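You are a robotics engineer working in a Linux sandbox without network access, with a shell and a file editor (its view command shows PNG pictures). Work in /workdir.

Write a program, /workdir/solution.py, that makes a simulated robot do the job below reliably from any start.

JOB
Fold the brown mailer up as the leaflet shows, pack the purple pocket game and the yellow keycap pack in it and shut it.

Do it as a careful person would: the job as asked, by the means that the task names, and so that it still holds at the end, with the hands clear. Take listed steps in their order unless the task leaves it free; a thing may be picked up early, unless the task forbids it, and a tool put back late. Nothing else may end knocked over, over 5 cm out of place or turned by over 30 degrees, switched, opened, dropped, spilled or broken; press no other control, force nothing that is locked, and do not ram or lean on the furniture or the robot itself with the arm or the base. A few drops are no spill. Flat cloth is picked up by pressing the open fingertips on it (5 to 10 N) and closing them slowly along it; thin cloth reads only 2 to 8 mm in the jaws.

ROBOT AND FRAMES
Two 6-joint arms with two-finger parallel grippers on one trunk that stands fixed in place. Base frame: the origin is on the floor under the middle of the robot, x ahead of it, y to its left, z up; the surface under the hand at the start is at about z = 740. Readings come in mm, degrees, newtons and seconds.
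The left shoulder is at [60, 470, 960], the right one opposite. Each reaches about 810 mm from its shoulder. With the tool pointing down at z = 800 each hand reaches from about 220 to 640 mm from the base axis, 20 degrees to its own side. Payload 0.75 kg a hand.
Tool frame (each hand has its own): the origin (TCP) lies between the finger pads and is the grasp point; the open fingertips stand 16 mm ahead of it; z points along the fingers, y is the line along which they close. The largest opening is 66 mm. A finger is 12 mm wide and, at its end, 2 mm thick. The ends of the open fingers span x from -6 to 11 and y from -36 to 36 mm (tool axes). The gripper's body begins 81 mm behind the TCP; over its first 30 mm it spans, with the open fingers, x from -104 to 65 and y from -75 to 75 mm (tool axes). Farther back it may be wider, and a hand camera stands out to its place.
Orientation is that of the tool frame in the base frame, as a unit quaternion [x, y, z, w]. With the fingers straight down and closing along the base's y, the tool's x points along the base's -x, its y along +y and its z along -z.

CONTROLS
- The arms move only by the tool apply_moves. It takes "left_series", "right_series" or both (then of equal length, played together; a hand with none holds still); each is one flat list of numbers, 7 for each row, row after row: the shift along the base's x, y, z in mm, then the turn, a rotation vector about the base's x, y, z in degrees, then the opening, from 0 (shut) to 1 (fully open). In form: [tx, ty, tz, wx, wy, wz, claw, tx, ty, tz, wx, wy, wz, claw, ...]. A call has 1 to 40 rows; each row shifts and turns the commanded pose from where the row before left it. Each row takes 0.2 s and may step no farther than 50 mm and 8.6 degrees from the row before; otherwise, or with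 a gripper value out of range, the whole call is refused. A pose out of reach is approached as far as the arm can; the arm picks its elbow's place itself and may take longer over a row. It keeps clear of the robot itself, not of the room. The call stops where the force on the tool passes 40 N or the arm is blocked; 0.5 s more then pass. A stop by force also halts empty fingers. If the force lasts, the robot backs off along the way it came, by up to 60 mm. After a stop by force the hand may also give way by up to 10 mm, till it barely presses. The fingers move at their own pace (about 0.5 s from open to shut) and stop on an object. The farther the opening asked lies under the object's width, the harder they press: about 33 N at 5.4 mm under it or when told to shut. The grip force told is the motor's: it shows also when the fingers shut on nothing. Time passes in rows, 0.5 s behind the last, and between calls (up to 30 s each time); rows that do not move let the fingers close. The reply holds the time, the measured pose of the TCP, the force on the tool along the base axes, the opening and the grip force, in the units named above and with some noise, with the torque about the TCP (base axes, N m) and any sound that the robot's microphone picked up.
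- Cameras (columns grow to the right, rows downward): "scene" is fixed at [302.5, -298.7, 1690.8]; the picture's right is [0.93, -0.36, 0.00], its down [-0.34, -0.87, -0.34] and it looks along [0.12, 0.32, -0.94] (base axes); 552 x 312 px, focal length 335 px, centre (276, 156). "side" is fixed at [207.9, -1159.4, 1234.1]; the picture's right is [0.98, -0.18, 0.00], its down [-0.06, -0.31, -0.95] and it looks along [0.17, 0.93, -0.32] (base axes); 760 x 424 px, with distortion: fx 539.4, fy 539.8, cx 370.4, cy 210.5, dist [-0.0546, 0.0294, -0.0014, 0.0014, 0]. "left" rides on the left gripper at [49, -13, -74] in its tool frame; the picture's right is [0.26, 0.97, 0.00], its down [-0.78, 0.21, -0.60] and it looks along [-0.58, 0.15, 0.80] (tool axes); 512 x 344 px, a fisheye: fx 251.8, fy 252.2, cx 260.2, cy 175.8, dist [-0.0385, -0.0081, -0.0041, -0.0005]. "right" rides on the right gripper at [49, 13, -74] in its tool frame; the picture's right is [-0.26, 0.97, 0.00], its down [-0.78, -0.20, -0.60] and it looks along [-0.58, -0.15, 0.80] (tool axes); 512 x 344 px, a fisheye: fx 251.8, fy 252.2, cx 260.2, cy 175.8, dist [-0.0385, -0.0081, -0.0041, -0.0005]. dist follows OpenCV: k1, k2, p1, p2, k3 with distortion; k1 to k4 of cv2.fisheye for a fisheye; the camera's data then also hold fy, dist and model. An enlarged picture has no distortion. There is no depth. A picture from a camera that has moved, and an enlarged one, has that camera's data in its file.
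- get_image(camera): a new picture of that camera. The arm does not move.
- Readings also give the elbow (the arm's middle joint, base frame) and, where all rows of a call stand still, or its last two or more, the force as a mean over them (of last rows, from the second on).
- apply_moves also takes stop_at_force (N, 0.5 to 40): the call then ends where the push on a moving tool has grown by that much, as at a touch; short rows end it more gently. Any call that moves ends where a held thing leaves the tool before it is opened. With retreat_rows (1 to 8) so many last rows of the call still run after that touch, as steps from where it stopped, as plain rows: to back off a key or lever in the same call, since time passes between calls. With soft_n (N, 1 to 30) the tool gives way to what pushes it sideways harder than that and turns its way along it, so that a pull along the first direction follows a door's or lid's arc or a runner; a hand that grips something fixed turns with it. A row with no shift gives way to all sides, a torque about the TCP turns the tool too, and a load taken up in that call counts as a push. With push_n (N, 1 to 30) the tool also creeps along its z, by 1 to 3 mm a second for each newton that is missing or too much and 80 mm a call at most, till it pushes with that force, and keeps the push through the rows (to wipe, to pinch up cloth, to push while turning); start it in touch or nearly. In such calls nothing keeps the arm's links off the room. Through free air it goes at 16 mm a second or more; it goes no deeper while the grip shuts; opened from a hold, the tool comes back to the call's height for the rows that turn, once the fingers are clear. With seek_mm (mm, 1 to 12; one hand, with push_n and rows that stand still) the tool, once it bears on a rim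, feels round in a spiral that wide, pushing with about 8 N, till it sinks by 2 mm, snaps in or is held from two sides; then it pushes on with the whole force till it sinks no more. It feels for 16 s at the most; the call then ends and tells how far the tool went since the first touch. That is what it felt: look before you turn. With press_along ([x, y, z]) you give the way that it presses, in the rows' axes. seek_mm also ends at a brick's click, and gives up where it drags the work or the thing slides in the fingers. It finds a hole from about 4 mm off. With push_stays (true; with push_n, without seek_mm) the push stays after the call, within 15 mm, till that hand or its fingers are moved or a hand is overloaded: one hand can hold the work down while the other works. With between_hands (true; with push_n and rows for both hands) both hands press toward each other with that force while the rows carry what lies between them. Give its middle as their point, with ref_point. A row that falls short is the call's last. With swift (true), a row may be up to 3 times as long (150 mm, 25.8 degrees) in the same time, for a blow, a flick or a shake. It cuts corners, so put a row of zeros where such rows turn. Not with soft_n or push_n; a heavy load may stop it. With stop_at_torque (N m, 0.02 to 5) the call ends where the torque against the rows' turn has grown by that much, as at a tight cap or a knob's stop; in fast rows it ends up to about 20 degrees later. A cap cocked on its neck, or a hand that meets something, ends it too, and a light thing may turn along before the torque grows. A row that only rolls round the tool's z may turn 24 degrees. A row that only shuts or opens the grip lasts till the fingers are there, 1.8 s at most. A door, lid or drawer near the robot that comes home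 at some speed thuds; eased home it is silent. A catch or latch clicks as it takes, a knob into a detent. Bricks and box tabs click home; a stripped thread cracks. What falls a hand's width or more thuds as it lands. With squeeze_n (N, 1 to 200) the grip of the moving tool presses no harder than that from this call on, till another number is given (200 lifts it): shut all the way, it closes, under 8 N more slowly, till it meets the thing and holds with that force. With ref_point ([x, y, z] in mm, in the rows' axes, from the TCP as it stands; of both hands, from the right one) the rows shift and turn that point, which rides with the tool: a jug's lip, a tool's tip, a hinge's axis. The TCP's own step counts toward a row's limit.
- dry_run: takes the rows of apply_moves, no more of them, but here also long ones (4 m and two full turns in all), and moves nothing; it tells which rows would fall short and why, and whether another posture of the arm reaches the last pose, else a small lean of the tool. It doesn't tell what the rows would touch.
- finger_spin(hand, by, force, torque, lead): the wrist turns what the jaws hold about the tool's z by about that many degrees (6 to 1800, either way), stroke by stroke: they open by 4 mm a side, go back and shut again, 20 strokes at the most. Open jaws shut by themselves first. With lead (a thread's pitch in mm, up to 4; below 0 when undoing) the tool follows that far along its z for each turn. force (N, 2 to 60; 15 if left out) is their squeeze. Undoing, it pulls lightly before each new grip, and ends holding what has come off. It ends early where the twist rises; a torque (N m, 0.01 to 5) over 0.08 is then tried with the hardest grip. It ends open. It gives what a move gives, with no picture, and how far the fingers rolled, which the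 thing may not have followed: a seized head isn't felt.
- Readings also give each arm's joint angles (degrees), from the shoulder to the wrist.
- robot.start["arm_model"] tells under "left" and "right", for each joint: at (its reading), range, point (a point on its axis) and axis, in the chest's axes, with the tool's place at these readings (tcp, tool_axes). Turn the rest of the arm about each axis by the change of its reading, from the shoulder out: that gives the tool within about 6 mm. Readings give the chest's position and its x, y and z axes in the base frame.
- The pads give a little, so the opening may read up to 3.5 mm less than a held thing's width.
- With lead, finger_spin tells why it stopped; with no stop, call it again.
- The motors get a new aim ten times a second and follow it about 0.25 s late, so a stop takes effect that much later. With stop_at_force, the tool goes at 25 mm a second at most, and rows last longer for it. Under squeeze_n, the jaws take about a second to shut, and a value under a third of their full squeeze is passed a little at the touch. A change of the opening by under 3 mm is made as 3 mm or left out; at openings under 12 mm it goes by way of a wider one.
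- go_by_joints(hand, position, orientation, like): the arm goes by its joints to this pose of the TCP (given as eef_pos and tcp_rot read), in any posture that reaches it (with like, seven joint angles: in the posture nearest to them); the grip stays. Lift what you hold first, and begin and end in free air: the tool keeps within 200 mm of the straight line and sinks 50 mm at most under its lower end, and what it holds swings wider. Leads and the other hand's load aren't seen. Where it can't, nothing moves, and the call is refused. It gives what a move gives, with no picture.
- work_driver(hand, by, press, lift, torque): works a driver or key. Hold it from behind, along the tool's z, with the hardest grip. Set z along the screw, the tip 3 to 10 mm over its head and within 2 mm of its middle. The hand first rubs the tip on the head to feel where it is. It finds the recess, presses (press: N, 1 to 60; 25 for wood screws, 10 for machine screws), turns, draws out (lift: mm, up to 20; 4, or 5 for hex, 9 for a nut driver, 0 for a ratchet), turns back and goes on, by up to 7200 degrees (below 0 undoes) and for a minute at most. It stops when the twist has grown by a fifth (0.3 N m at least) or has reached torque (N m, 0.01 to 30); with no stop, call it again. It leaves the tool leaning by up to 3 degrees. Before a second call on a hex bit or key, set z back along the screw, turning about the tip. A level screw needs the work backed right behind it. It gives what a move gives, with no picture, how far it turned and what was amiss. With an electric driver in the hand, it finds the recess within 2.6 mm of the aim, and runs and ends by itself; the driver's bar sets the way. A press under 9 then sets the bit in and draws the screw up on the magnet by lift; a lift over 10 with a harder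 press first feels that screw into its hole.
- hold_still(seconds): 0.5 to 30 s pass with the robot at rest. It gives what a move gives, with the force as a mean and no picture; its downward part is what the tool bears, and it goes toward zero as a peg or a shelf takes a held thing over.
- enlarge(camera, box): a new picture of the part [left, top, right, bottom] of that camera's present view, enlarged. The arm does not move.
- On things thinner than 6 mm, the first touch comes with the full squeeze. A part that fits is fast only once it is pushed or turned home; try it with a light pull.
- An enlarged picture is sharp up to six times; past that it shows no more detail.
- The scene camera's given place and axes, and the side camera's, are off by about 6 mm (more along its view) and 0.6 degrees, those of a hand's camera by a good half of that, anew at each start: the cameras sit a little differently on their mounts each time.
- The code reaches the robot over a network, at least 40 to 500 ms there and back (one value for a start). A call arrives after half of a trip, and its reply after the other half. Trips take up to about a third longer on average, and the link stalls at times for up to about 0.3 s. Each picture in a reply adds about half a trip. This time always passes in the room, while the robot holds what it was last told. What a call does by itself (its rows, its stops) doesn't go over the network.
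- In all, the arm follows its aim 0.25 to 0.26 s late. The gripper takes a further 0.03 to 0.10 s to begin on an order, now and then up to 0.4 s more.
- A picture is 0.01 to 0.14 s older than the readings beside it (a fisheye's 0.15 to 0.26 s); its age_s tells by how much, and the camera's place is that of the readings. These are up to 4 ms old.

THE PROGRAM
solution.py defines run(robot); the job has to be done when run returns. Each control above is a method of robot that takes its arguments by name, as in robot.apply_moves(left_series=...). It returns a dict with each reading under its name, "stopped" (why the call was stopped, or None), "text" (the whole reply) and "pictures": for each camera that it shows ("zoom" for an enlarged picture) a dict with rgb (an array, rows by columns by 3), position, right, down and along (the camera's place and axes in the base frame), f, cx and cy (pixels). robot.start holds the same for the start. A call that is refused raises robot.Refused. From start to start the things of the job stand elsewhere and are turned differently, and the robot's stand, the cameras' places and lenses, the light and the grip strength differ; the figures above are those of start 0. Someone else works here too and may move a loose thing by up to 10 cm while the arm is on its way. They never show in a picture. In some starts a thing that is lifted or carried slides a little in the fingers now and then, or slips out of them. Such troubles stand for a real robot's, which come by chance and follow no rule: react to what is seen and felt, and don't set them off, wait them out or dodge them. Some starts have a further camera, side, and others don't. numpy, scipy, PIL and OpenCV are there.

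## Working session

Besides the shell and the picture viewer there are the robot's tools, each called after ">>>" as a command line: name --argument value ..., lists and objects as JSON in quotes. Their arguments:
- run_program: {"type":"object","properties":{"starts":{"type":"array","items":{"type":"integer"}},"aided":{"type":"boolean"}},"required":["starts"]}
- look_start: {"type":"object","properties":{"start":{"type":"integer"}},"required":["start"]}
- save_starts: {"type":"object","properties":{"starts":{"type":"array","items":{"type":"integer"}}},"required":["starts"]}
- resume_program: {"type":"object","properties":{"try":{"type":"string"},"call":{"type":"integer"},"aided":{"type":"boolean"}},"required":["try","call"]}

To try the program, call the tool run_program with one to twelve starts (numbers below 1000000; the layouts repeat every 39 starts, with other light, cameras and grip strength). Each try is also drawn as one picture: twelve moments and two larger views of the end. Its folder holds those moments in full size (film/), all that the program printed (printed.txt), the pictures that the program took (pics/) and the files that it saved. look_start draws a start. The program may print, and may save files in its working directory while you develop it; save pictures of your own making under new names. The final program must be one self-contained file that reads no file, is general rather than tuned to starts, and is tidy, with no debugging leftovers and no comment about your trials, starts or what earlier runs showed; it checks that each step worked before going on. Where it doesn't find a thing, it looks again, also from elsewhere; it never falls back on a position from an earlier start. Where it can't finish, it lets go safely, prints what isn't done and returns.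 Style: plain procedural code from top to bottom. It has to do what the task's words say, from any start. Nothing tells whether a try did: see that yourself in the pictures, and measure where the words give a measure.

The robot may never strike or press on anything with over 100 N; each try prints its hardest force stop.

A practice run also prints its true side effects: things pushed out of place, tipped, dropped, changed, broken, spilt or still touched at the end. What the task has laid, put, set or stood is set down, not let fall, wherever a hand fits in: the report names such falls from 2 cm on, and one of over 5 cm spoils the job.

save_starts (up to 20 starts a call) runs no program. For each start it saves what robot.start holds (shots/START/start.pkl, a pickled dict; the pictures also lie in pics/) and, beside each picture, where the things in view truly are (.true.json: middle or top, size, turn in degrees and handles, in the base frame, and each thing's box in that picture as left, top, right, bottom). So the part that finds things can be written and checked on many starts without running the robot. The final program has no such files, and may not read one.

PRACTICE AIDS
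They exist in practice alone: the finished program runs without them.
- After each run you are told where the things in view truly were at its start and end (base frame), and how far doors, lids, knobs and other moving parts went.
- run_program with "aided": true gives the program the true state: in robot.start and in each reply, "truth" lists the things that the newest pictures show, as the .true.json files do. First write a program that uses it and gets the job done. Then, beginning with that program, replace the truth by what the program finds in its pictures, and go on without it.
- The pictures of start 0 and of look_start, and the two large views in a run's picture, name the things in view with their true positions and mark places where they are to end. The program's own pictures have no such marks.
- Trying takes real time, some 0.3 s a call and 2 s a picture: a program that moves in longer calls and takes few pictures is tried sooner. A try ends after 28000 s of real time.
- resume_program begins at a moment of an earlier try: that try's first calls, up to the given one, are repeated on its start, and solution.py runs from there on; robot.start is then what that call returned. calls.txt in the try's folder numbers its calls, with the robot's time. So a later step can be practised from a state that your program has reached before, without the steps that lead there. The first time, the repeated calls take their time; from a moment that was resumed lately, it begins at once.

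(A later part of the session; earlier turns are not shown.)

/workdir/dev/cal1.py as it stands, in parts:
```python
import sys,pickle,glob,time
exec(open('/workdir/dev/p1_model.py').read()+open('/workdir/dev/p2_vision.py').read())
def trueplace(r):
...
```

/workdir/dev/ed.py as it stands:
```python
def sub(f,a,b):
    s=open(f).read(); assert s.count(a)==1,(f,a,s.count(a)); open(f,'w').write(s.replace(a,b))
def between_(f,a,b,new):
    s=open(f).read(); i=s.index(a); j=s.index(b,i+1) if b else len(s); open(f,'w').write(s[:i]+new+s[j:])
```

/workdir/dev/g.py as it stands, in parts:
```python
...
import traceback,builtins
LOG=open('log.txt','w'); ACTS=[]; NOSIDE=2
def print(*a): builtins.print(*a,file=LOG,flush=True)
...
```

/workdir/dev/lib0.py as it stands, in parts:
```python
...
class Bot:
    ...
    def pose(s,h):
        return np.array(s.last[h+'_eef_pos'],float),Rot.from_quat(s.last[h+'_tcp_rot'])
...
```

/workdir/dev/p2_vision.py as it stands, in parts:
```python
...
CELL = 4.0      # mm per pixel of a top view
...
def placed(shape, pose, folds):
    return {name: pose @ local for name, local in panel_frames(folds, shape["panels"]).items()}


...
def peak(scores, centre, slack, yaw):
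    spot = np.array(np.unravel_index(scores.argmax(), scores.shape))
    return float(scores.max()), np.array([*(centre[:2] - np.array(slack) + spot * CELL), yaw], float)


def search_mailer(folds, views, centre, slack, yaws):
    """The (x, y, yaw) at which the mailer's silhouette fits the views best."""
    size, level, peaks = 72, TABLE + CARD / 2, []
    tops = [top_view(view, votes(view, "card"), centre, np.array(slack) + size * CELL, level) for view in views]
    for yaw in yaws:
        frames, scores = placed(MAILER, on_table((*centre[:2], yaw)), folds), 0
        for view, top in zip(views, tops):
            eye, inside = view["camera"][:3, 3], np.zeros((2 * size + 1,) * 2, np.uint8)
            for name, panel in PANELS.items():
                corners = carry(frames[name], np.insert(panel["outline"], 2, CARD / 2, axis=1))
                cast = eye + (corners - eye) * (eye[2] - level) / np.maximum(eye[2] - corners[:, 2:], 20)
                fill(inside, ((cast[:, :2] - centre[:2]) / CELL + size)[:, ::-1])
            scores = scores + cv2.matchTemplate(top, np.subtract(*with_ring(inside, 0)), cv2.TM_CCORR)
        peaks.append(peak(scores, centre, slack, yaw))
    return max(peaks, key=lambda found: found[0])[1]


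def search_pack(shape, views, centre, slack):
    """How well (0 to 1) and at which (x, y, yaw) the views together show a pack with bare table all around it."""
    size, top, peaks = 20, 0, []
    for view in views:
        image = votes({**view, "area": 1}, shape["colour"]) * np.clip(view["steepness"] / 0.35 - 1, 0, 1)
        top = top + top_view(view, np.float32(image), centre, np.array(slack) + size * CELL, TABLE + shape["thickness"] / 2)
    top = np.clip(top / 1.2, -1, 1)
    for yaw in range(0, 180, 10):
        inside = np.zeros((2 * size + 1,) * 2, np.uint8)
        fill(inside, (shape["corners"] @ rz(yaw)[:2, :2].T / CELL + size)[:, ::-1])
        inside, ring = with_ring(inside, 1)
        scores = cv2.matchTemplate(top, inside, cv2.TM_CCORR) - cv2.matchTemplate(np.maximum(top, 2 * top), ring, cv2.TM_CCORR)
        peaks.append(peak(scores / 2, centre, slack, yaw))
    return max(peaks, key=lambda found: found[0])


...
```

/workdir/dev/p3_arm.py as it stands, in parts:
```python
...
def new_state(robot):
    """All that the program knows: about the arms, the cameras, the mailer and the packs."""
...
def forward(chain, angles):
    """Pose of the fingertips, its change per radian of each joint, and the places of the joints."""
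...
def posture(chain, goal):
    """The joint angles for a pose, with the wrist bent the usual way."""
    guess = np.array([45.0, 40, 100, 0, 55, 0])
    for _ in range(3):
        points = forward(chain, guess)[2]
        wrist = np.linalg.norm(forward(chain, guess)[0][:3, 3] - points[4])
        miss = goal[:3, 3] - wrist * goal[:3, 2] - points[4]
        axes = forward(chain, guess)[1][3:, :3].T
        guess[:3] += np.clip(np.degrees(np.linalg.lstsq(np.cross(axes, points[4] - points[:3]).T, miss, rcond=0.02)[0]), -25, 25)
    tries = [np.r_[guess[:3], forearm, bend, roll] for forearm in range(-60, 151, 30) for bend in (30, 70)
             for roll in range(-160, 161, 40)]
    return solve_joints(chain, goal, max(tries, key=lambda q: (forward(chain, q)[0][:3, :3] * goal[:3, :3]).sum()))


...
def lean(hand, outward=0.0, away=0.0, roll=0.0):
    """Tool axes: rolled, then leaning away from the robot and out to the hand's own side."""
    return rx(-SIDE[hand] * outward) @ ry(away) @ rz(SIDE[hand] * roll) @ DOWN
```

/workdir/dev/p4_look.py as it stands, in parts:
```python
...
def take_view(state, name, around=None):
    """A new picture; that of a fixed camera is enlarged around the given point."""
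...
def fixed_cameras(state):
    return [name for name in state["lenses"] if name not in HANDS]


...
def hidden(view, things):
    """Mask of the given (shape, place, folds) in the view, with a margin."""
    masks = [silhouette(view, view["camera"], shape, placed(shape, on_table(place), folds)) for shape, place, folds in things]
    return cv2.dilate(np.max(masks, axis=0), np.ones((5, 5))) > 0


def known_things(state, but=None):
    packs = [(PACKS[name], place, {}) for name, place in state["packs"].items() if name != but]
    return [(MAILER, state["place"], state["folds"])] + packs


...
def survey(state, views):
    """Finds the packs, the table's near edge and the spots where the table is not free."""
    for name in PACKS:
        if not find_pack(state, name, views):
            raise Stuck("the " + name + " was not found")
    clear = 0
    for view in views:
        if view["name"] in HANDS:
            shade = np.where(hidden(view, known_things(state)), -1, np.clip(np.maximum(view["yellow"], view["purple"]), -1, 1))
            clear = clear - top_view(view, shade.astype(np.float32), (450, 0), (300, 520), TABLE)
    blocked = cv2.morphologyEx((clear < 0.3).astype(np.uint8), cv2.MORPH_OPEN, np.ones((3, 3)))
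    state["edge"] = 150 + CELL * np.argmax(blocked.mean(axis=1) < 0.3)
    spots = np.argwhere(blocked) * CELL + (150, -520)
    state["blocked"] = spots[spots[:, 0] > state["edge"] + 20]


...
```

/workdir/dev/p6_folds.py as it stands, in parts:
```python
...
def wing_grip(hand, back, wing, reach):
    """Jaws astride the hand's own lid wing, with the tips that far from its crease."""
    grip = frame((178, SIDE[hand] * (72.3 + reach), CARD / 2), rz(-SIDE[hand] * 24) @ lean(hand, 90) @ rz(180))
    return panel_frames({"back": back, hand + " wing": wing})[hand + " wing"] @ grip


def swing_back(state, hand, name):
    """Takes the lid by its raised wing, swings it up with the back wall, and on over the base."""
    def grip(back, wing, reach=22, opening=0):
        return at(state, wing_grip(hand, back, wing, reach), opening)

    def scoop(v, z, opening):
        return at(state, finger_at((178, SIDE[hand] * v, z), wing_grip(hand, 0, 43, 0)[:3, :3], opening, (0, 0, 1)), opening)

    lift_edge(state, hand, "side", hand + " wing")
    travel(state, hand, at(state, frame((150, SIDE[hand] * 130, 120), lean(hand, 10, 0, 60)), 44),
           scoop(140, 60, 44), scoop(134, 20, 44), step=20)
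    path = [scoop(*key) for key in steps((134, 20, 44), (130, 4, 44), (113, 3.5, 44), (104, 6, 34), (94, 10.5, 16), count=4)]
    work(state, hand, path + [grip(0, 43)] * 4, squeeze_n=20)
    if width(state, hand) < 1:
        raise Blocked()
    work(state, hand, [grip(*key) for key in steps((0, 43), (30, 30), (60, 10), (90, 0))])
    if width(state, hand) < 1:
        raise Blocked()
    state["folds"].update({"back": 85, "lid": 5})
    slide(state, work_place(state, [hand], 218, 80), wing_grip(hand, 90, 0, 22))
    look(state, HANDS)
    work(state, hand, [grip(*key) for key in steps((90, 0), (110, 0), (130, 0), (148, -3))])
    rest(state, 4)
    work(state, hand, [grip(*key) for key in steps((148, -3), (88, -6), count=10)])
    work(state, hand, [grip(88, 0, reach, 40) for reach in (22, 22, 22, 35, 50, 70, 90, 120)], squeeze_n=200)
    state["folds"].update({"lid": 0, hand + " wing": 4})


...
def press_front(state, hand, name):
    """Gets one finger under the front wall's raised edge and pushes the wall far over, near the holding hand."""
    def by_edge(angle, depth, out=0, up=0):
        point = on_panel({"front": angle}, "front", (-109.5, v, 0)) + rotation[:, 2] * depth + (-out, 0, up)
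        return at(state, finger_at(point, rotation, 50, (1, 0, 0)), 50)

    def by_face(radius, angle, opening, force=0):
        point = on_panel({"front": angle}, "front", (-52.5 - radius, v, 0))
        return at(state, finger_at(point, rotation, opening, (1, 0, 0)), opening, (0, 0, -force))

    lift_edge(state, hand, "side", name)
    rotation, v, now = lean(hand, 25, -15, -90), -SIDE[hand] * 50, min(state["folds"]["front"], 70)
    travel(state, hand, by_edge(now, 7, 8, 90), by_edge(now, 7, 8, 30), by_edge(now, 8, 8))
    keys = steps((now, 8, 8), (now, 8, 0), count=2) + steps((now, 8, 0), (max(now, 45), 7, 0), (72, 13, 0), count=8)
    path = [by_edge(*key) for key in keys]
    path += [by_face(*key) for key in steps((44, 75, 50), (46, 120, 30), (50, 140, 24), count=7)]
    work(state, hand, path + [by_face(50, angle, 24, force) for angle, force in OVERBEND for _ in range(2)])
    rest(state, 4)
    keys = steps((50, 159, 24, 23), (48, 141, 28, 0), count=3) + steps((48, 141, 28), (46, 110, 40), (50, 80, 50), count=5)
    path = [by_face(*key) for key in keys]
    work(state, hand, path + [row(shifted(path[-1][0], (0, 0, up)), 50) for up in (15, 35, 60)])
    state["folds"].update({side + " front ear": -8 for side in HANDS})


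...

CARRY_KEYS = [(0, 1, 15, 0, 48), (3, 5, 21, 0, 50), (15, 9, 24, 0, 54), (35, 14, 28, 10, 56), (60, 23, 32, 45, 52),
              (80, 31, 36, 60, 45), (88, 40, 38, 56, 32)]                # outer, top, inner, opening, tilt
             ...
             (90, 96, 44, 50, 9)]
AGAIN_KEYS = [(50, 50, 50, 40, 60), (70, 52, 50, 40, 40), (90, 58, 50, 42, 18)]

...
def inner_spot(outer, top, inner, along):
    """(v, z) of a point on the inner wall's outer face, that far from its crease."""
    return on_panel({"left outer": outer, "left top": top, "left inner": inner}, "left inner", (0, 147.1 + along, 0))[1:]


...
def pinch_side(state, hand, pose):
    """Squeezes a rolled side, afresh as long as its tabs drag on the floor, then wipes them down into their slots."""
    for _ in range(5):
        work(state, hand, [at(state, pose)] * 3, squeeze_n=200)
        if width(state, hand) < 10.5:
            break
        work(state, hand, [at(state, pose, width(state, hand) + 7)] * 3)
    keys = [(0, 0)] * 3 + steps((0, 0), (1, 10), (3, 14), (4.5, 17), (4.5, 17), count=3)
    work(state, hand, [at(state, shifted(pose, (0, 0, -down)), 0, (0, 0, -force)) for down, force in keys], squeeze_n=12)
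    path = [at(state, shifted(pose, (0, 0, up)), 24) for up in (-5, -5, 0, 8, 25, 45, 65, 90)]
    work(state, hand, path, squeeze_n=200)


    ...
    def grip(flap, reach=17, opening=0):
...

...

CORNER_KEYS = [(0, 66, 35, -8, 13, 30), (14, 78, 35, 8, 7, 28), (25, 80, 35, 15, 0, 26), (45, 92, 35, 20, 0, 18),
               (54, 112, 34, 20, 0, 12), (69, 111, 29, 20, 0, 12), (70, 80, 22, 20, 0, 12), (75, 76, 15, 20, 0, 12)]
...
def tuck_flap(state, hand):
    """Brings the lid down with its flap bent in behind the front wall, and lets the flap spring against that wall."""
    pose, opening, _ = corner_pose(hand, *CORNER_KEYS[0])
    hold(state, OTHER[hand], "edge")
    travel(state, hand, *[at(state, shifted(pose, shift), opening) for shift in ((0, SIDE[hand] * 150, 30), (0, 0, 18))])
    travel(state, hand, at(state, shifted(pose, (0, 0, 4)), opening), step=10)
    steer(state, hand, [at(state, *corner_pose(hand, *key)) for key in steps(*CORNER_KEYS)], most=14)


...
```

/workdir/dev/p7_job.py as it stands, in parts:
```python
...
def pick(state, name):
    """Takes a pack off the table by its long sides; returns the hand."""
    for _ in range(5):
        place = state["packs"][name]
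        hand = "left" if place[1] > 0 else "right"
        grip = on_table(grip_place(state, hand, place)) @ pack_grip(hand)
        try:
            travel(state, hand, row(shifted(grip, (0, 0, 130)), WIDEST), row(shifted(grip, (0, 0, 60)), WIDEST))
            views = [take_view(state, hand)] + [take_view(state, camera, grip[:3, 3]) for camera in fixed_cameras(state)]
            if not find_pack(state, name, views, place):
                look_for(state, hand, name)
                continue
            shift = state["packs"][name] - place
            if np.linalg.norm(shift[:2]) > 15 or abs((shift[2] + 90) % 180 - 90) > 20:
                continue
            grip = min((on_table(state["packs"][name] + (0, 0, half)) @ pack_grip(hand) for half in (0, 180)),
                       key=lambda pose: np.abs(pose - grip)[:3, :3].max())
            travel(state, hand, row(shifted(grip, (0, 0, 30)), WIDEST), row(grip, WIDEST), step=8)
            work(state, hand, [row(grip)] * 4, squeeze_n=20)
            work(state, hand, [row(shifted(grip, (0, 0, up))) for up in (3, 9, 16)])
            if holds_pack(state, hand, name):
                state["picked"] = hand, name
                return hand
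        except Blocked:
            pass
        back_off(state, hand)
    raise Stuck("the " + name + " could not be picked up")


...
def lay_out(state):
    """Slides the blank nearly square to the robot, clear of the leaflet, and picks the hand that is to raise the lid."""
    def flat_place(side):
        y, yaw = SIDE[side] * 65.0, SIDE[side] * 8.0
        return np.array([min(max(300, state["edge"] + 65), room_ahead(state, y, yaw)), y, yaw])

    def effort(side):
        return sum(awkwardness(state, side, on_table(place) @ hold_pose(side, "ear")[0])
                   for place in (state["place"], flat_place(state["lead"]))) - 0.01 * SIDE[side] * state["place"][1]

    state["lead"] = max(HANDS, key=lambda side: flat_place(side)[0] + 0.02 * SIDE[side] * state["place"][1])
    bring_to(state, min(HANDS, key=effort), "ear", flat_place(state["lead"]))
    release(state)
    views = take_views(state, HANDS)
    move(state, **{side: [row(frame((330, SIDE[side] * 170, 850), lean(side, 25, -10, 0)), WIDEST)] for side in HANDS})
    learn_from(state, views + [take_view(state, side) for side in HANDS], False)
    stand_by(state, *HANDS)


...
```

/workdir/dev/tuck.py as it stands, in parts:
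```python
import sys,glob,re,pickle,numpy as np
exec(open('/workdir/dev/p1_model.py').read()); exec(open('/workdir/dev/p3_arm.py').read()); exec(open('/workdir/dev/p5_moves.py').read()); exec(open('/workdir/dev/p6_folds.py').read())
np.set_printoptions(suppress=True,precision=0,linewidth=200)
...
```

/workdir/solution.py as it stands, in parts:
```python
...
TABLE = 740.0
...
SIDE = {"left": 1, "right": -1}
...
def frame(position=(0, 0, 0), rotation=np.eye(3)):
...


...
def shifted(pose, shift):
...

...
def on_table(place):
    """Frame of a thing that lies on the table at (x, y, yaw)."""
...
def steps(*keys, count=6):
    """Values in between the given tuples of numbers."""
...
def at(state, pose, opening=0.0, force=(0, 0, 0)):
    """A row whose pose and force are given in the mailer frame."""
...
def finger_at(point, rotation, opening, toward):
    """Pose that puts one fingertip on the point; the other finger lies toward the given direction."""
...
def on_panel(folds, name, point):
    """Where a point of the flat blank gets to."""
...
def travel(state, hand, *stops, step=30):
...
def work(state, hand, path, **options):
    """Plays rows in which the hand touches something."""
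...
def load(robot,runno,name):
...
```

```bash
cd /workdir/dev; cat > /tmp/e.py <<'E'
import sys; sys.path.insert(0,'/workdir/dev')
from ed import *
sub('p2_vision.py','''    size, top, peaks = 20, 0, []
''','''    size, level, top, peaks = 20, TABLE + shape["thickness"] / 2, 0, []
''')
sub('p2_vision.py','np.array(slack) + size * CELL, TABLE + shape["thickness"] / 2)','np.array(slack) + size * CELL, level)')
sub('p2_vision.py','''        scores = cv2.matchTemplate(top, inside, cv2.TM_CCORR) - cv2.matchTemplate(np.maximum(top, 2 * top), ring, cv2.TM_CCORR)
        peaks.append(peak(scores / 2, centre, slack, yaw))''','''        around = cv2.matchTemplate(np.maximum(top, 2 * top), ring, cv2.TM_CCORR)
        peaks.append(peak((cv2.matchTemplate(top, inside, cv2.TM_CCORR) - around) / 2, centre, slack, yaw))''')
between_('p3_arm.py','        points = forward(chain, guess)[2]','    tries = ','''        pose, jacobian, points = forward(chain, guess)
        miss = goal[:3, 3] - np.linalg.norm(pose[:3, 3] - points[4]) * goal[:3, 2] - points[4]
        slope = np.cross(jacobian[3:, :3].T, points[4] - points[:3]).T
        guess[:3] += np.clip(np.degrees(np.linalg.lstsq(slope, miss, rcond=0.02)[0]), -25, 25)
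''')
sub('p4_look.py','''placed(shape, on_table(place), folds)) for shape, place, folds in things]''','''placed(shape, on_table(place), folds))
             for shape, place, folds in things]''')
sub('p4_look.py','''            shade = np.where(hidden(view, known_things(state)), -1, np.clip(np.maximum(view["yellow"], view["purple"]), -1, 1))
''','''            shade = np.clip(np.maximum(view["yellow"], view["purple"]), -1, 1)
            shade[hidden(view, known_things(state))] = -1
''')
sub('p6_folds.py','''        return at(state, finger_at((178, SIDE[hand] * v, z), wing_grip(hand, 0, 43, 0)[:3, :3], opening, (0, 0, 1)), opening)
''','''        rotation = wing_grip(hand, 0, 43, 0)[:3, :3]
        return at(state, finger_at((178, SIDE[hand] * v, z), rotation, opening, (0, 0, 1)), opening)
''')
sub('p6_folds.py','''    path = [scoop(*key) for key in steps((134, 20, 44), (130, 4, 44), (113, 3.5, 44), (104, 6, 34), (94, 10.5, 16), count=4)]
    work(state, hand, path + [grip(0, 43)] * 4, squeeze_n=20)''','''    keys = steps((134, 20, 44), (130, 4, 44), (113, 3.5, 44), (104, 6, 34), (94, 10.5, 16), count=4)
    work(state, hand, [scoop(*key) for key in keys] + [grip(0, 43)] * 4, squeeze_n=20)''')
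sub('p6_folds.py','''    keys = steps((50, 159, 24, 23), (48, 141, 28, 0), count=3) + steps((48, 141, 28), (46, 110, 40), (50, 80, 50), count=5)
''','''    keys = steps((50, 159, 24, 23), (48, 141, 28, 0), count=3)
    keys += steps((48, 141, 28), (46, 110, 40), (50, 80, 50), count=5)
''')
between_('p6_folds.py','CARRY_KEYS = ','AGAIN_KEYS = ','''# Angles of the outer wall, its top and the inner wall, then the opening and the hand's tilt.
CARRY_KEYS = [(0, 1, 15, 0, 48), (3, 5, 21, 0, 50), (15, 9, 24, 0, 54), (35, 14, 28, 10, 56), (60, 23, 32, 45, 52),
              (80, 31, 36, 60, 45), (88, 40, 38, 56, 32)]
# The same angles, then how far along the inner wall the finger bears, and the hand's tilt.
ROLL_KEYS = [(90, 48, 40, 42, 24), (90, 68, 36, 44, 16), (90, 92, 34, 48, 11), (90, 96, 44, 50, 9)]
''')
sub('p6_folds.py','''    return on_panel({"left outer": outer, "left top": top, "left inner": inner}, "left inner", (0, 147.1 + along, 0))[1:]
''','''    folds = {"left outer": outer, "left top": top, "left inner": inner}
    return on_panel(folds, "left inner", (0, 147.1 + along, 0))[1:]
''')
sub('p6_folds.py','''    work(state, hand, [at(state, shifted(pose, (0, 0, -down)), 0, (0, 0, -force)) for down, force in keys], squeeze_n=12)
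''','''    path = [at(state, shifted(pose, (0, 0, -down)), 0, (0, 0, -force)) for down, force in keys]
    work(state, hand, path, squeeze_n=12)
''')
sub('p6_folds.py','''    travel(state, hand, *[at(state, shifted(pose, shift), opening) for shift in ((0, SIDE[hand] * 150, 30), (0, 0, 18))])
''','''    travel(state, hand, *[at(state, shifted(pose, (0, SIDE[hand] * v, z)), opening) for v, z in ((150, 30), (0, 18))])
''')
sub('p7_job.py','''            views = [take_view(state, hand)] + [take_view(state, camera, grip[:3, 3]) for camera in fixed_cameras(state)]
''','''            views = [take_view(state, camera, grip[:3, 3]) for camera in [hand] + fixed_cameras(state)]
''')
sub('p7_job.py','''"""Slides the blank nearly square to the robot, clear of the leaflet, and picks the hand that is to raise the lid."""''','''"""Slides the blank nearly square to the robot, clear of the leaflet, and picks the hand to raise the lid."""''')
sub('p6_folds.py','''CORNER_KEYS = [''','''# Angles of the lid and the flap, the fingertips' ways from the crease, the rear one's clearance, and the hand's tilt.
CORNER_KEYS = [''')
E
python3 /tmp/e.py; awk 'length>120{print FILENAME":"FNR": "$0}' p[0-9]_*.py; sed -i 's/NOSIDE=2/NOSIDE=3/' g.py; ./go.sh 8; python3 - <<'E'
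import pickle
exec(open('/workdir/solution.py').read().split('# ---- dev runner')[0])
class R: start=pickle.load(open('/workdir/shots/156/start.pkl','rb'))
st=new_state(R); g=frame((350,100,800),lean('left',25,0,-90)); q=posture(st['arm']['left'],g); print(q,forward(st['arm']['left'],q)[0][:3,3])
E
```

```text
[ 43.9  26.2 107.6  33.9  33.  -72.7] [350. 100. 800.]
```

>>> run_program --starts '[156,166,167,171,172,173,174,175,181,182]' --aided true

```text
start 156: the program ran to its end; ended at 1223 s after 468 calls; force stops 0; side effects: none; picture: runs/090_start156/film.png
truly, at the start (base frame, mm): brown mailer middle [350.0, -12.0, 741.0], turned -87.0 degrees; purple pocket game middle [488.0, 217.0, 748.0], turned -73.0 degrees; brown mailer inside top [354.0, -12.0, 743.0], turned -87.0 degrees; yellow keycap pack middle [487.0, -320.0, 748.0], turned 65.0 degrees; brown mailer right inner wall middle [360.0, -187.0, 741.0], turned to 0.0 degrees (shut 90.0, open 0.0); brown mailer right wall top middle [358.0, -156.0, 741.0], turned to 0.0 degrees (shut 90.0, open 0.0); brown mailer right outer wall middle [356.0, -124.0, 741.0], turned to -0.0 degrees (shut 90.0, open 0.0); brown mailer right back ear middle [435.0, -110.0, 741.0], turned to 0.0 degrees (shut 90.0, open 0.0); brown mailer left outer wall middle [344.0, 100.0, 741.0], turned to -0.0 degrees (shut 90.0, open 0.0); brown mailer left wall top middle [342.0, 132.0, 741.0], turned to 0.0 degrees (shut 90.0, open 0.0); brown mailer left inner wall middle [341.0, 163.0, 741.0], turned to 0.0 degrees (shut 90.0, open 0.0); brown mailer right front ear middle [277.0, -119.0, 741.0], turned to -0.0 degrees (shut 90.0, open 0.0); brown mailer left front ear middle [265.0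, 86.0, 741.0], turned to -0.0 degrees (shut 90.0, open 0.0); brown mailer left back ear middle [424.0, 95.0, 741.0], turned to 0.0 degrees (shut 90.0, open 0.0); brown mailer right lid wing middle [516.0, -96.0, 741.0], turned to 0.0 degrees (shut 90.0, open 0.0); brown mailer front wall middle [270.0, -17.0, 741.0], turned to -0.0 degrees (shut 90.0, open 0.0)
truly, at the end (base frame, mm): brown mailer middle [407.0, -2.0, 741.0], turned -86.0 degrees; purple pocket game middle [409.0, 0.0, 751.0], turned 94.0 degrees; brown mailer inside top [410.0, -2.0, 743.0], turned -86.0 degrees; yellow keycap pack middle [411.0, -3.0, 768.0], turned -87.0 degrees; brown mailer left wall top middle [401.0, 78.0, 798.0], turned to 93.6 degrees (shut 90.0, open 0.0); brown mailer right wall top middle [412.0, -82.0, 798.0], turned to 93.5 degrees (shut 90.0, open 0.0); brown mailer right front ear middle [382.0, -84.0, 769.0], turned to 89.4 degrees (shut 90.0, open 0.0); brown mailer left front ear middle [371.0, 76.0, 769.0], turned to 89.4 degrees (shut 90.0, open 0.0); brown mailer left outer wall middle [401.0, 82.0, 770.0], turned to 89.5 degrees (shut 90.0, open 0.0); brown mailer right outer wall middle [412.0, -85.0, 770.0], turned to 89.5 degrees (shut 90.0, open 0.0); brown mailer left inner wall middle [401.0, 74.0, 770.0], turned to 85.6 degrees (shut 90.0, open 0.0); brown mailer left lid wing middle [403.0, 69.0, 776.0], turned to 94.1 degrees (shut 90.0, open 0.0); brown mailer right inner wall middle [412.0, -78.0, 770.0], turned to 85.8 degrees (shut 90.0, open 0.0); brown mailer right lid wing middle [412.0, -73.0, 775.0], turned to 91.7 degrees (shut 90.0, open 0.0); brown mailer left back ear middle [430.0, 80.0, 768.0], turned to 89.5 degrees (shut 90.0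, open 0.0); brown mailer right back ear middle [441.0, -80.0, 768.0], turned to 89.5 degrees (shut 90.0, open 0.0)
truly, parts that move: brown mailer right inner wall turns from 90 (shut) to 0 (open) degrees: 0 at the start, 0 to 102.2 on the way, 85.8 at the end; brown mailer right wall top turns from 90 (shut) to 0 (open) degrees: 0 at the start, -0.6 to 98.1 on the way, 93.5 at the end; brown mailer right outer wall turns from 90 (shut) to 0 (open) degrees: -0 at the start, -0.2 to 90.5 on the way, 89.5 at the end; brown mailer right back ear turns from 90 (shut) to 0 (open) degrees: 0 at the start, -39.6 to 159.9 on the way, 89.5 at the end; brown mailer left outer wall turns from 90 (shut) to 0 (open) degrees: -0 at the start, -0.3 to 90.6 on the way, 89.5 at the end; brown mailer left wall top turns from 90 (shut) to 0 (open) degrees: 0 at the start, -0.2 to 98.7 on the way, 93.6 at the end; brown mailer left inner wall turns from 90 (shut) to 0 (open) degrees: 0 at the start, -0.1 to 107.4 on the way, 85.6 at the end; brown mailer right front ear turns from 90 (shut) to 0 (open) degrees: -0 at the start, -51.5 to 161.5 on the way, 89.4 at the end
DONE retries {'press_front:FR': 2, 'fold_in:rfe': 2, 'fold_in:lfe': 2, 'fold_in:rw': 2} ['scene', 'right', 'left', 'side'] right

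start 166: the program ran to its end; ended at 1038 s after 401 calls; force stops 0; side effects: none; picture: runs/090_start166/film.png
truly, at the start (base frame, mm): brown mailer middle [303.0, 54.0, 741.0], turned -83.0 degrees; purple pocket game middle [376.0, 297.0, 748.0], turned -150.0 degrees; brown mailer inside top [307.0, 55.0, 743.0], turned -83.0 degrees; yellow keycap pack middle [312.0, -266.0, 748.0], turned 179.0 degrees; brown mailer right outer wall middle [316.0, -57.0, 741.0], turned to -0.0 degrees (shut 90.0, open 0.0); brown mailer left outer wall middle [289.0, 166.0, 741.0], turned to -0.0 degrees (shut 90.0, open 0.0); brown mailer right wall top middle [320.0, -89.0, 741.0], turned to 0.0 degrees (shut 90.0, open 0.0); brown mailer left back ear middle [370.0, 166.0, 741.0], turned to 0.0 degrees (shut 90.0, open 0.0); brown mailer right front ear middle [236.0, -57.0, 741.0], turned to -0.0 degrees (shut 90.0, open 0.0); brown mailer left wall top middle [286.0, 197.0, 741.0], turned to 0.0 degrees (shut 90.0, open 0.0); brown mailer right inner wall middle [323.0, -120.0, 741.0], turned to 0.0 degrees (shut 90.0, open 0.0); brown mailer left inner wall middle [282.0, 228.0, 741.0], turned to 0.0 degrees (shut 90.0, open 0.0); brown mailer right back ear middle [394.0, -38.0, 741.0], turned to 0.0 degrees (shut 90.0, open 0.0); brown mailer left front ear middle [212.0, 147.0, 741.0], turned to -0.0 degrees (shut 90.0, open 0.0); brown mailer back wall middle [383.0, 64.0, 741.0], turned to -0.0 degrees (shut 90.0, open 0.0); brown mailer front wall middle [223.0, 45.0, 741.0], turned to 0.0 degrees (shut 90.0, open 0.0)
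truly, at the end (base frame, mm): brown mailer middle [394.0, 1.0, 741.0], turned -88.0 degrees; purple pocket game middle [398.0, 2.0, 751.0], turned -89.0 degrees; brown mailer inside top [398.0, 1.0, 743.0], turned -88.0 degrees; yellow keycap pack middle [399.0, 0.0, 768.0], turned 92.0 degrees; brown mailer left wall top middle [392.0, 81.0, 798.0], turned to 93.8 degrees (shut 90.0, open 0.0); brown mailer right wall top middle [396.0, -79.0, 798.0], turned to 93.4 degrees (shut 90.0, open 0.0); brown mailer left front ear middle [362.0, 80.0, 769.0], turned to 89.4 degrees (shut 90.0, open 0.0); brown mailer left outer wall middle [392.0, 85.0, 770.0], turned to 89.5 degrees (shut 90.0, open 0.0); brown mailer right front ear middle [366.0, -80.0, 769.0], turned to 89.4 degrees (shut 90.0, open 0.0); brown mailer right outer wall middle [396.0, -82.0, 770.0], turned to 89.5 degrees (shut 90.0, open 0.0); brown mailer left inner wall middle [392.0, 78.0, 770.0], turned to 85.5 degrees (shut 90.0, open 0.0); brown mailer left lid wing middle [393.0, 72.0, 776.0], turned to 93.2 degrees (shut 90.0, open 0.0); brown mailer right inner wall middle [396.0, -75.0, 770.0], turned to 85.8 degrees (shut 90.0, open 0.0); brown mailer right lid wing middle [397.0, -69.0, 775.0], turned to 94.0 degrees (shut 90.0, open 0.0); brown mailer left back ear middle [421.0, 82.0, 768.0], turned to 89.5 degrees (shut 90.0, open 0.0); brown mailer right back ear middle [425.0, -78.0, 768.0], turned to 89.5 degrees (shut 90.0, open 0.0)
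truly, parts that move: brown mailer right outer wall turns from 90 (shut) to 0 (open) degrees: -0 at the start, -0.3 to 90.5 on the way, 89.5 at the end; brown mailer left outer wall turns from 90 (shut) to 0 (open) degrees: -0 at the start, -0.2 to 90.5 on the way, 89.5 at the end; brown mailer right wall top turns from 90 (shut) to 0 (open) degrees: 0 at the start, -0.5 to 98.8 on the way, 93.4 at the end; brown mailer left back ear turns from 90 (shut) to 0 (open) degrees: 0 at the start, -35.9 to 159.3 on the way, 89.5 at the end; brown mailer right front ear turns from 90 (shut) to 0 (open) degrees: -0 at the start, -29.3 to 158.2 on the way, 89.4 at the end; brown mailer left wall top turns from 90 (shut) to 0 (open) degrees: 0 at the start, -0.4 to 98.8 on the way, 93.8 at the end; brown mailer right inner wall turns from 90 (shut) to 0 (open) degrees: 0 at the start, 0 to 108.6 on the way, 85.8 at the end; brown mailer left inner wall turns from 90 (shut) to 0 (open) degrees: 0 at the start, 0 to 109.6 on the way, 85.5 at the end
DONE retries {} ['scene', 'right', 'left', 'side'] left

start 167: the program ran to its end; ended at 994 s after 367 calls; force stops 0; side effects: none; picture: runs/090_start167/film.png
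truly, at the start (base frame, mm): brown mailer middle [387.0, -142.0, 741.0], turned -96.0 degrees; purple pocket game middle [396.0, 164.0, 748.0], turned -105.0 degrees; brown mailer inside top [391.0, -142.0, 743.0], turned -96.0 degrees; yellow keycap pack middle [469.0, -408.0, 748.0], turned -114.0 degrees; brown mailer left front ear middle [318.0, -32.0, 741.0], turned to -0.0 degrees (shut 90.0, open 0.0); brown mailer left wall top middle [401.0, 1.0, 741.0], turned to 0.0 degrees (shut 90.0, open 0.0); brown mailer right wall top middle [373.0, -285.0, 741.0], turned to 0.0 degrees (shut 90.0, open 0.0); brown mailer left outer wall middle [398.0, -30.0, 741.0], turned to -0.0 degrees (shut 90.0, open 0.0); brown mailer right inner wall middle [370.0, -316.0, 741.0], turned to 0.0 degrees (shut 90.0, open 0.0); brown mailer right outer wall middle [376.0, -253.0, 741.0], turned to -0.0 degrees (shut 90.0, open 0.0); brown mailer left inner wall middle [404.0, 33.0, 741.0], turned to 0.0 degrees (shut 90.0, open 0.0); brown mailer right front ear middle [298.0, -236.0, 741.0], turned to -0.0 degrees (shut 90.0, open 0.0); brown mailer right back ear middle [456.0, -252.0, 741.0], turned to 0.0 degrees (shut 90.0, open 0.0); brown mailer left back ear middle [476.0, -47.0, 741.0], turned to 0.0 degrees (shut 90.0, open 0.0); brown mailer front wall middle [307.0, -134.0, 741.0], turned to 0.0 degrees (shut 90.0, open 0.0); brown mailer back wall middle [468.0, -150.0, 741.0], turned to -0.0 degrees (shut 90.0, open 0.0)
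truly, at the end (base frame, mm): brown mailer middle [390.0, -5.0, 741.0], turned -92.0 degrees; purple pocket game middle [394.0, -3.0, 751.0], turned 87.0 degrees; brown mailer inside top [394.0, -5.0, 743.0], turned -92.0 degrees; yellow keycap pack middle [394.0, -8.0, 768.0], turned -93.0 degrees; brown mailer right wall top middle [387.0, -85.0, 798.0], turned to 93.7 degrees (shut 90.0, open 0.0); brown mailer left wall top middle [392.0, 75.0, 798.0], turned to 93.2 degrees (shut 90.0, open 0.0); brown mailer right front ear middle [357.0, -84.0, 769.0], turned to 89.4 degrees (shut 90.0, open 0.0); brown mailer right outer wall middle [387.0, -89.0, 770.0], turned to 89.5 degrees (shut 90.0, open 0.0); brown mailer right inner wall middle [387.0, -82.0, 770.0], turned to 85.6 degrees (shut 90.0, open 0.0); brown mailer right lid wing middle [388.0, -77.0, 775.0], turned to 90.3 degrees (shut 90.0, open 0.0); brown mailer left front ear middle [362.0, 76.0, 769.0], turned to 89.4 degrees (shut 90.0, open 0.0); brown mailer left outer wall middle [392.0, 78.0, 770.0], turned to 89.5 degrees (shut 90.0, open 0.0); brown mailer right back ear middle [416.0, -86.0, 768.0], turned to 89.5 degrees (shut 90.0, open 0.0); brown mailer left inner wall middle [392.0, 71.0, 770.0], turned to 86.1 degrees (shut 90.0, open 0.0); brown mailer left lid wing middle [393.0, 66.0, 775.0], turned to 92.6 degrees (shut 90.0, open 0.0); brown mailer left back ear middle [421.0, 74.0, 768.0], turned to 89.5 degrees (shut 90.0, open 0.0)
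truly, parts that move: brown mailer left front ear turns from 90 (shut) to 0 (open) degrees: -0 at the start, -27 to 159.5 on the way, 89.4 at the end; brown mailer left wall top turns from 90 (shut) to 0 (open) degrees: 0 at the start, -0.3 to 98.3 on the way, 93.2 at the end; brown mailer right wall top turns from 90 (shut) to 0 (open) degrees: 0 at the start, -0.5 to 98.3 on the way, 93.7 at the end; brown mailer left outer wall turns from 90 (shut) to 0 (open) degrees: -0 at the start, -0.3 to 90.6 on the way, 89.5 at the end; brown mailer right inner wall turns from 90 (shut) to 0 (open) degrees: 0 at the start, 0 to 109.1 on the way, 85.6 at the end; brown mailer right outer wall turns from 90 (shut) to 0 (open) degrees: -0 at the start, -0.2 to 90.6 on the way, 89.5 at the end; brown mailer left inner wall turns from 90 (shut) to 0 (open) degrees: 0 at the start, 0 to 109.2 on the way, 86.1 at the end; brown mailer right front ear turns from 90 (shut) to 0 (open) degrees: -0 at the start, -27 to 160.9 on the way, 89.4 at the end
DONE retries {} ['scene', 'right', 'left'] right

start 171: the program ran to its end; ended at 1179 s after 442 calls; force stops 0; side effects: none; picture: runs/090_start171/film.png
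truly, at the start (base frame, mm): brown mailer middle [262.0, 19.0, 741.0], turned -101.0 degrees; purple pocket game middle [349.0, 271.0, 748.0], turned 54.0 degrees; brown mailer inside top [266.0, 19.0, 743.0], turned -101.0 degrees; yellow keycap pack middle [347.0, -340.0, 748.0], turned 13.0 degrees; brown mailer left back ear middle [360.0, 105.0, 741.0], turned to 0.0 degrees (shut 90.0, open 0.0); brown mailer left outer wall middle [283.0, 129.0, 741.0], turned to -0.0 degrees (shut 90.0, open 0.0); brown mailer left wall top middle [290.0, 160.0, 741.0], turned to 0.0 degrees (shut 90.0, open 0.0); brown mailer left inner wall middle [295.0, 191.0, 741.0], turned to 0.0 degrees (shut 90.0, open 0.0); brown mailer left lid wing middle [438.0, 79.0, 741.0], turned to 0.0 degrees (shut 90.0, open 0.0); brown mailer back wall middle [342.0, 4.0, 741.0], turned to -0.0 degrees (shut 90.0, open 0.0); brown mailer left front ear middle [204.0, 135.0, 741.0], turned to -0.0 degrees (shut 90.0, open 0.0); brown mailer lid middle [420.0, -11.0, 741.0], turned to -0.0 degrees (shut 90.0, open 0.0); brown mailer right back ear middle [320.0, -97.0, 741.0], turned to 0.0 degrees (shut 90.0, open 0.0); brown mailer front wall middle [183.0, 35.0, 741.0], turned to 0.0 degrees (shut 90.0, open 0.0); brown mailer right lid wing middle [402.0, -103.0, 741.0], turned to 0.0 degrees (shut 90.0, open 0.0); brown mailer right outer wall middle [241.0, -91.0, 741.0], turned to -0.0 degrees (shut 90.0, open 0.0)
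truly, at the end (base frame, mm): brown mailer middle [401.0, -5.0, 741.0], turned -87.0 degrees; purple pocket game middle [406.0, -4.0, 751.0], turned 93.0 degrees; brown mailer inside top [405.0, -5.0, 743.0], turned -87.0 degrees; yellow keycap pack middle [406.0, -7.0, 768.0], turned -88.0 degrees; brown mailer right wall top middle [405.0, -85.0, 798.0], turned to 93.8 degrees (shut 90.0, open 0.0); brown mailer left wall top middle [398.0, 75.0, 798.0], turned to 93.8 degrees (shut 90.0, open 0.0); brown mailer right front ear middle [375.0, -87.0, 769.0], turned to 89.4 degrees (shut 90.0, open 0.0); brown mailer right outer wall middle [405.0, -89.0, 770.0], turned to 89.5 degrees (shut 90.0, open 0.0); brown mailer left front ear middle [368.0, 74.0, 769.0], turned to 89.4 degrees (shut 90.0, open 0.0); brown mailer left outer wall middle [397.0, 78.0, 770.0], turned to 89.5 degrees (shut 90.0, open 0.0); brown mailer right lid wing middle [405.0, -77.0, 775.0], turned to 88.9 degrees (shut 90.0, open 0.0); brown mailer right inner wall middle [405.0, -81.0, 770.0], turned to 85.5 degrees (shut 90.0, open 0.0); brown mailer left inner wall middle [398.0, 71.0, 770.0], turned to 85.5 degrees (shut 90.0, open 0.0); brown mailer left lid wing middle [399.0, 65.0, 776.0], turned to 94.1 degrees (shut 90.0, open 0.0); brown mailer right back ear middle [434.0, -84.0, 768.0], turned to 89.5 degrees (shut 90.0, open 0.0); brown mailer left back ear middle [427.0, 76.0, 768.0], turned to 89.5 degrees (shut 90.0, open 0.0)
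truly, parts that move: brown mailer left back ear turns from 90 (shut) to 0 (open) degrees: 0 at the start, -41.2 to 161 on the way, 89.5 at the end; brown mailer left outer wall turns from 90 (shut) to 0 (open) degrees: -0 at the start, -0.2 to 90.5 on the way, 89.5 at the end; brown mailer left wall top turns from 90 (shut) to 0 (open) degrees: 0 at the start, -0.6 to 98.2 on the way, 93.8 at the end; brown mailer left inner wall turns from 90 (shut) to 0 (open) degrees: 0 at the start, 0 to 109.6 on the way, 85.5 at the end; brown mailer left lid wing turns from 90 (shut) to 0 (open) degrees: 0 at the start, -5 to 158.6 on the way, 94.1 at the end; brown mailer back wall turns from 90 (shut) to 0 (open) degrees: -0 at the start, -0.1 to 152.2 on the way, 91.1 at the end; brown mailer left front ear turns from 90 (shut) to 0 (open) degrees: -0 at the start, -29.5 to 158.7 on the way, 89.4 at the end; brown mailer lid turns from 90 (shut) to 0 (open) degrees: -0 at the start, -1.5 to 91.5 on the way, 91.5 at the end
DONE retries {'hook:FR': 2, 'fold_in:lw': 2, 'fold_in:rw': 2} ['scene', 'right', 'left', 'side'] left

start 172: the program ran to its end; ended at 1054 s after 412 calls; force stops 0; side effects: none; picture: runs/090_start172/film.png
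truly, at the start (base frame, mm): brown mailer middle [310.0, 150.0, 741.0], turned -96.0 degrees; purple pocket game middle [392.0, 378.0, 748.0], turned 49.0 degrees; brown mailer inside top [314.0, 150.0, 743.0], turned -96.0 degrees; yellow keycap pack middle [377.0, -197.0, 748.0], turned -127.0 degrees; brown mailer left inner wall middle [327.0, 324.0, 741.0], turned to 0.0 degrees (shut 90.0, open 0.0); brown mailer left back ear middle [399.0, 245.0, 741.0], turned to 0.0 degrees (shut 90.0, open 0.0); brown mailer left wall top middle [324.0, 293.0, 741.0], turned to 0.0 degrees (shut 90.0, open 0.0); brown mailer left lid wing middle [479.0, 227.0, 741.0], turned to 0.0 degrees (shut 90.0, open 0.0); brown mailer left outer wall middle [321.0, 261.0, 741.0], turned to -0.0 degrees (shut 90.0, open 0.0); brown mailer right inner wall middle [293.0, -24.0, 741.0], turned to 0.0 degrees (shut 90.0, open 0.0); brown mailer right wall top middle [296.0, 7.0, 741.0], turned to 0.0 degrees (shut 90.0, open 0.0); brown mailer right outer wall middle [299.0, 39.0, 741.0], turned to -0.0 degrees (shut 90.0, open 0.0); brown mailer right front ear middle [221.0, 55.0, 741.0], turned to -0.0 degrees (shut 90.0, open 0.0); brown mailer right back ear middle [379.0, 40.0, 741.0], turned to 0.0 degrees (shut 90.0, open 0.0); brown mailer left front ear middle [241.0, 260.0, 741.0], turned to -0.0 degrees (shut 90.0, open 0.0); brown mailer back wall middle [391.0, 142.0, 741.0], turned to -0.0 degrees (shut 90.0, open 0.0)
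truly, at the end (base frame, mm): brown mailer middle [383.0, 3.0, 741.0], turned -87.0 degrees; purple pocket game middle [387.0, 5.0, 751.0], turned -87.0 degrees; brown mailer inside top [387.0, 3.0, 743.0], turned -87.0 degrees; yellow keycap pack middle [388.0, 3.0, 768.0], turned 93.0 degrees; brown mailer left wall top middle [380.0, 83.0, 798.0], turned to 94.2 degrees (shut 90.0, open 0.0); brown mailer right wall top middle [387.0, -77.0, 798.0], turned to 93.8 degrees (shut 90.0, open 0.0); brown mailer left outer wall middle [380.0, 86.0, 770.0], turned to 89.5 degrees (shut 90.0, open 0.0); brown mailer left front ear middle [350.0, 81.0, 769.0], turned to 89.5 degrees (shut 90.0, open 0.0); brown mailer right front ear middle [357.0, -79.0, 769.0], turned to 89.4 degrees (shut 90.0, open 0.0); brown mailer right outer wall middle [387.0, -81.0, 770.0], turned to 89.5 degrees (shut 90.0, open 0.0); brown mailer left inner wall middle [380.0, 79.0, 770.0], turned to 85.1 degrees (shut 90.0, open 0.0); brown mailer left lid wing middle [381.0, 74.0, 775.0], turned to 91.8 degrees (shut 90.0, open 0.0); brown mailer right lid wing middle [388.0, -70.0, 775.0], turned to 88.9 degrees (shut 90.0, open 0.0); brown mailer right inner wall middle [387.0, -74.0, 770.0], turned to 85.5 degrees (shut 90.0, open 0.0); brown mailer left back ear middle [409.0, 84.0, 768.0], turned to 89.5 degrees (shut 90.0, open 0.0); brown mailer right back ear middle [416.0, -76.0, 768.0], turned to 89.5 degrees (shut 90.0, open 0.0)
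truly, parts that move: brown mailer left inner wall turns from 90 (shut) to 0 (open) degrees: 0 at the start, 0 to 109.5 on the way, 85.1 at the end; brown mailer left back ear turns from 90 (shut) to 0 (open) degrees: 0 at the start, -39.4 to 157.8 on the way, 89.5 at the end; brown mailer left wall top turns from 90 (shut) to 0 (open) degrees: 0 at the start, -0.7 to 99 on the way, 94.2 at the end; brown mailer left lid wing turns from 90 (shut) to 0 (open) degrees: 0 at the start, -6.1 to 157 on the way, 91.8 at the end; brown mailer left outer wall turns from 90 (shut) to 0 (open) degrees: -0 at the start, -0.2 to 90.5 on the way, 89.5 at the end; brown mailer right inner wall turns from 90 (shut) to 0 (open) degrees: 0 at the start, 0 to 104.9 on the way, 85.5 at the end; brown mailer right wall top turns from 90 (shut) to 0 (open) degrees: 0 at the start, -0.4 to 98.7 on the way, 93.8 at the end; brown mailer right outer wall turns from 90 (shut) to 0 (open) degrees: -0 at the start, -2.2 to 90.5 on the way, 89.5 at the end
DONE retries {'hook:FR': 2} ['scene', 'right', 'left', 'side'] left

start 173: the program ran to its end; ended at 953 s after 366 calls; force stops 0; side effects: none; picture: runs/090_start173/film.png
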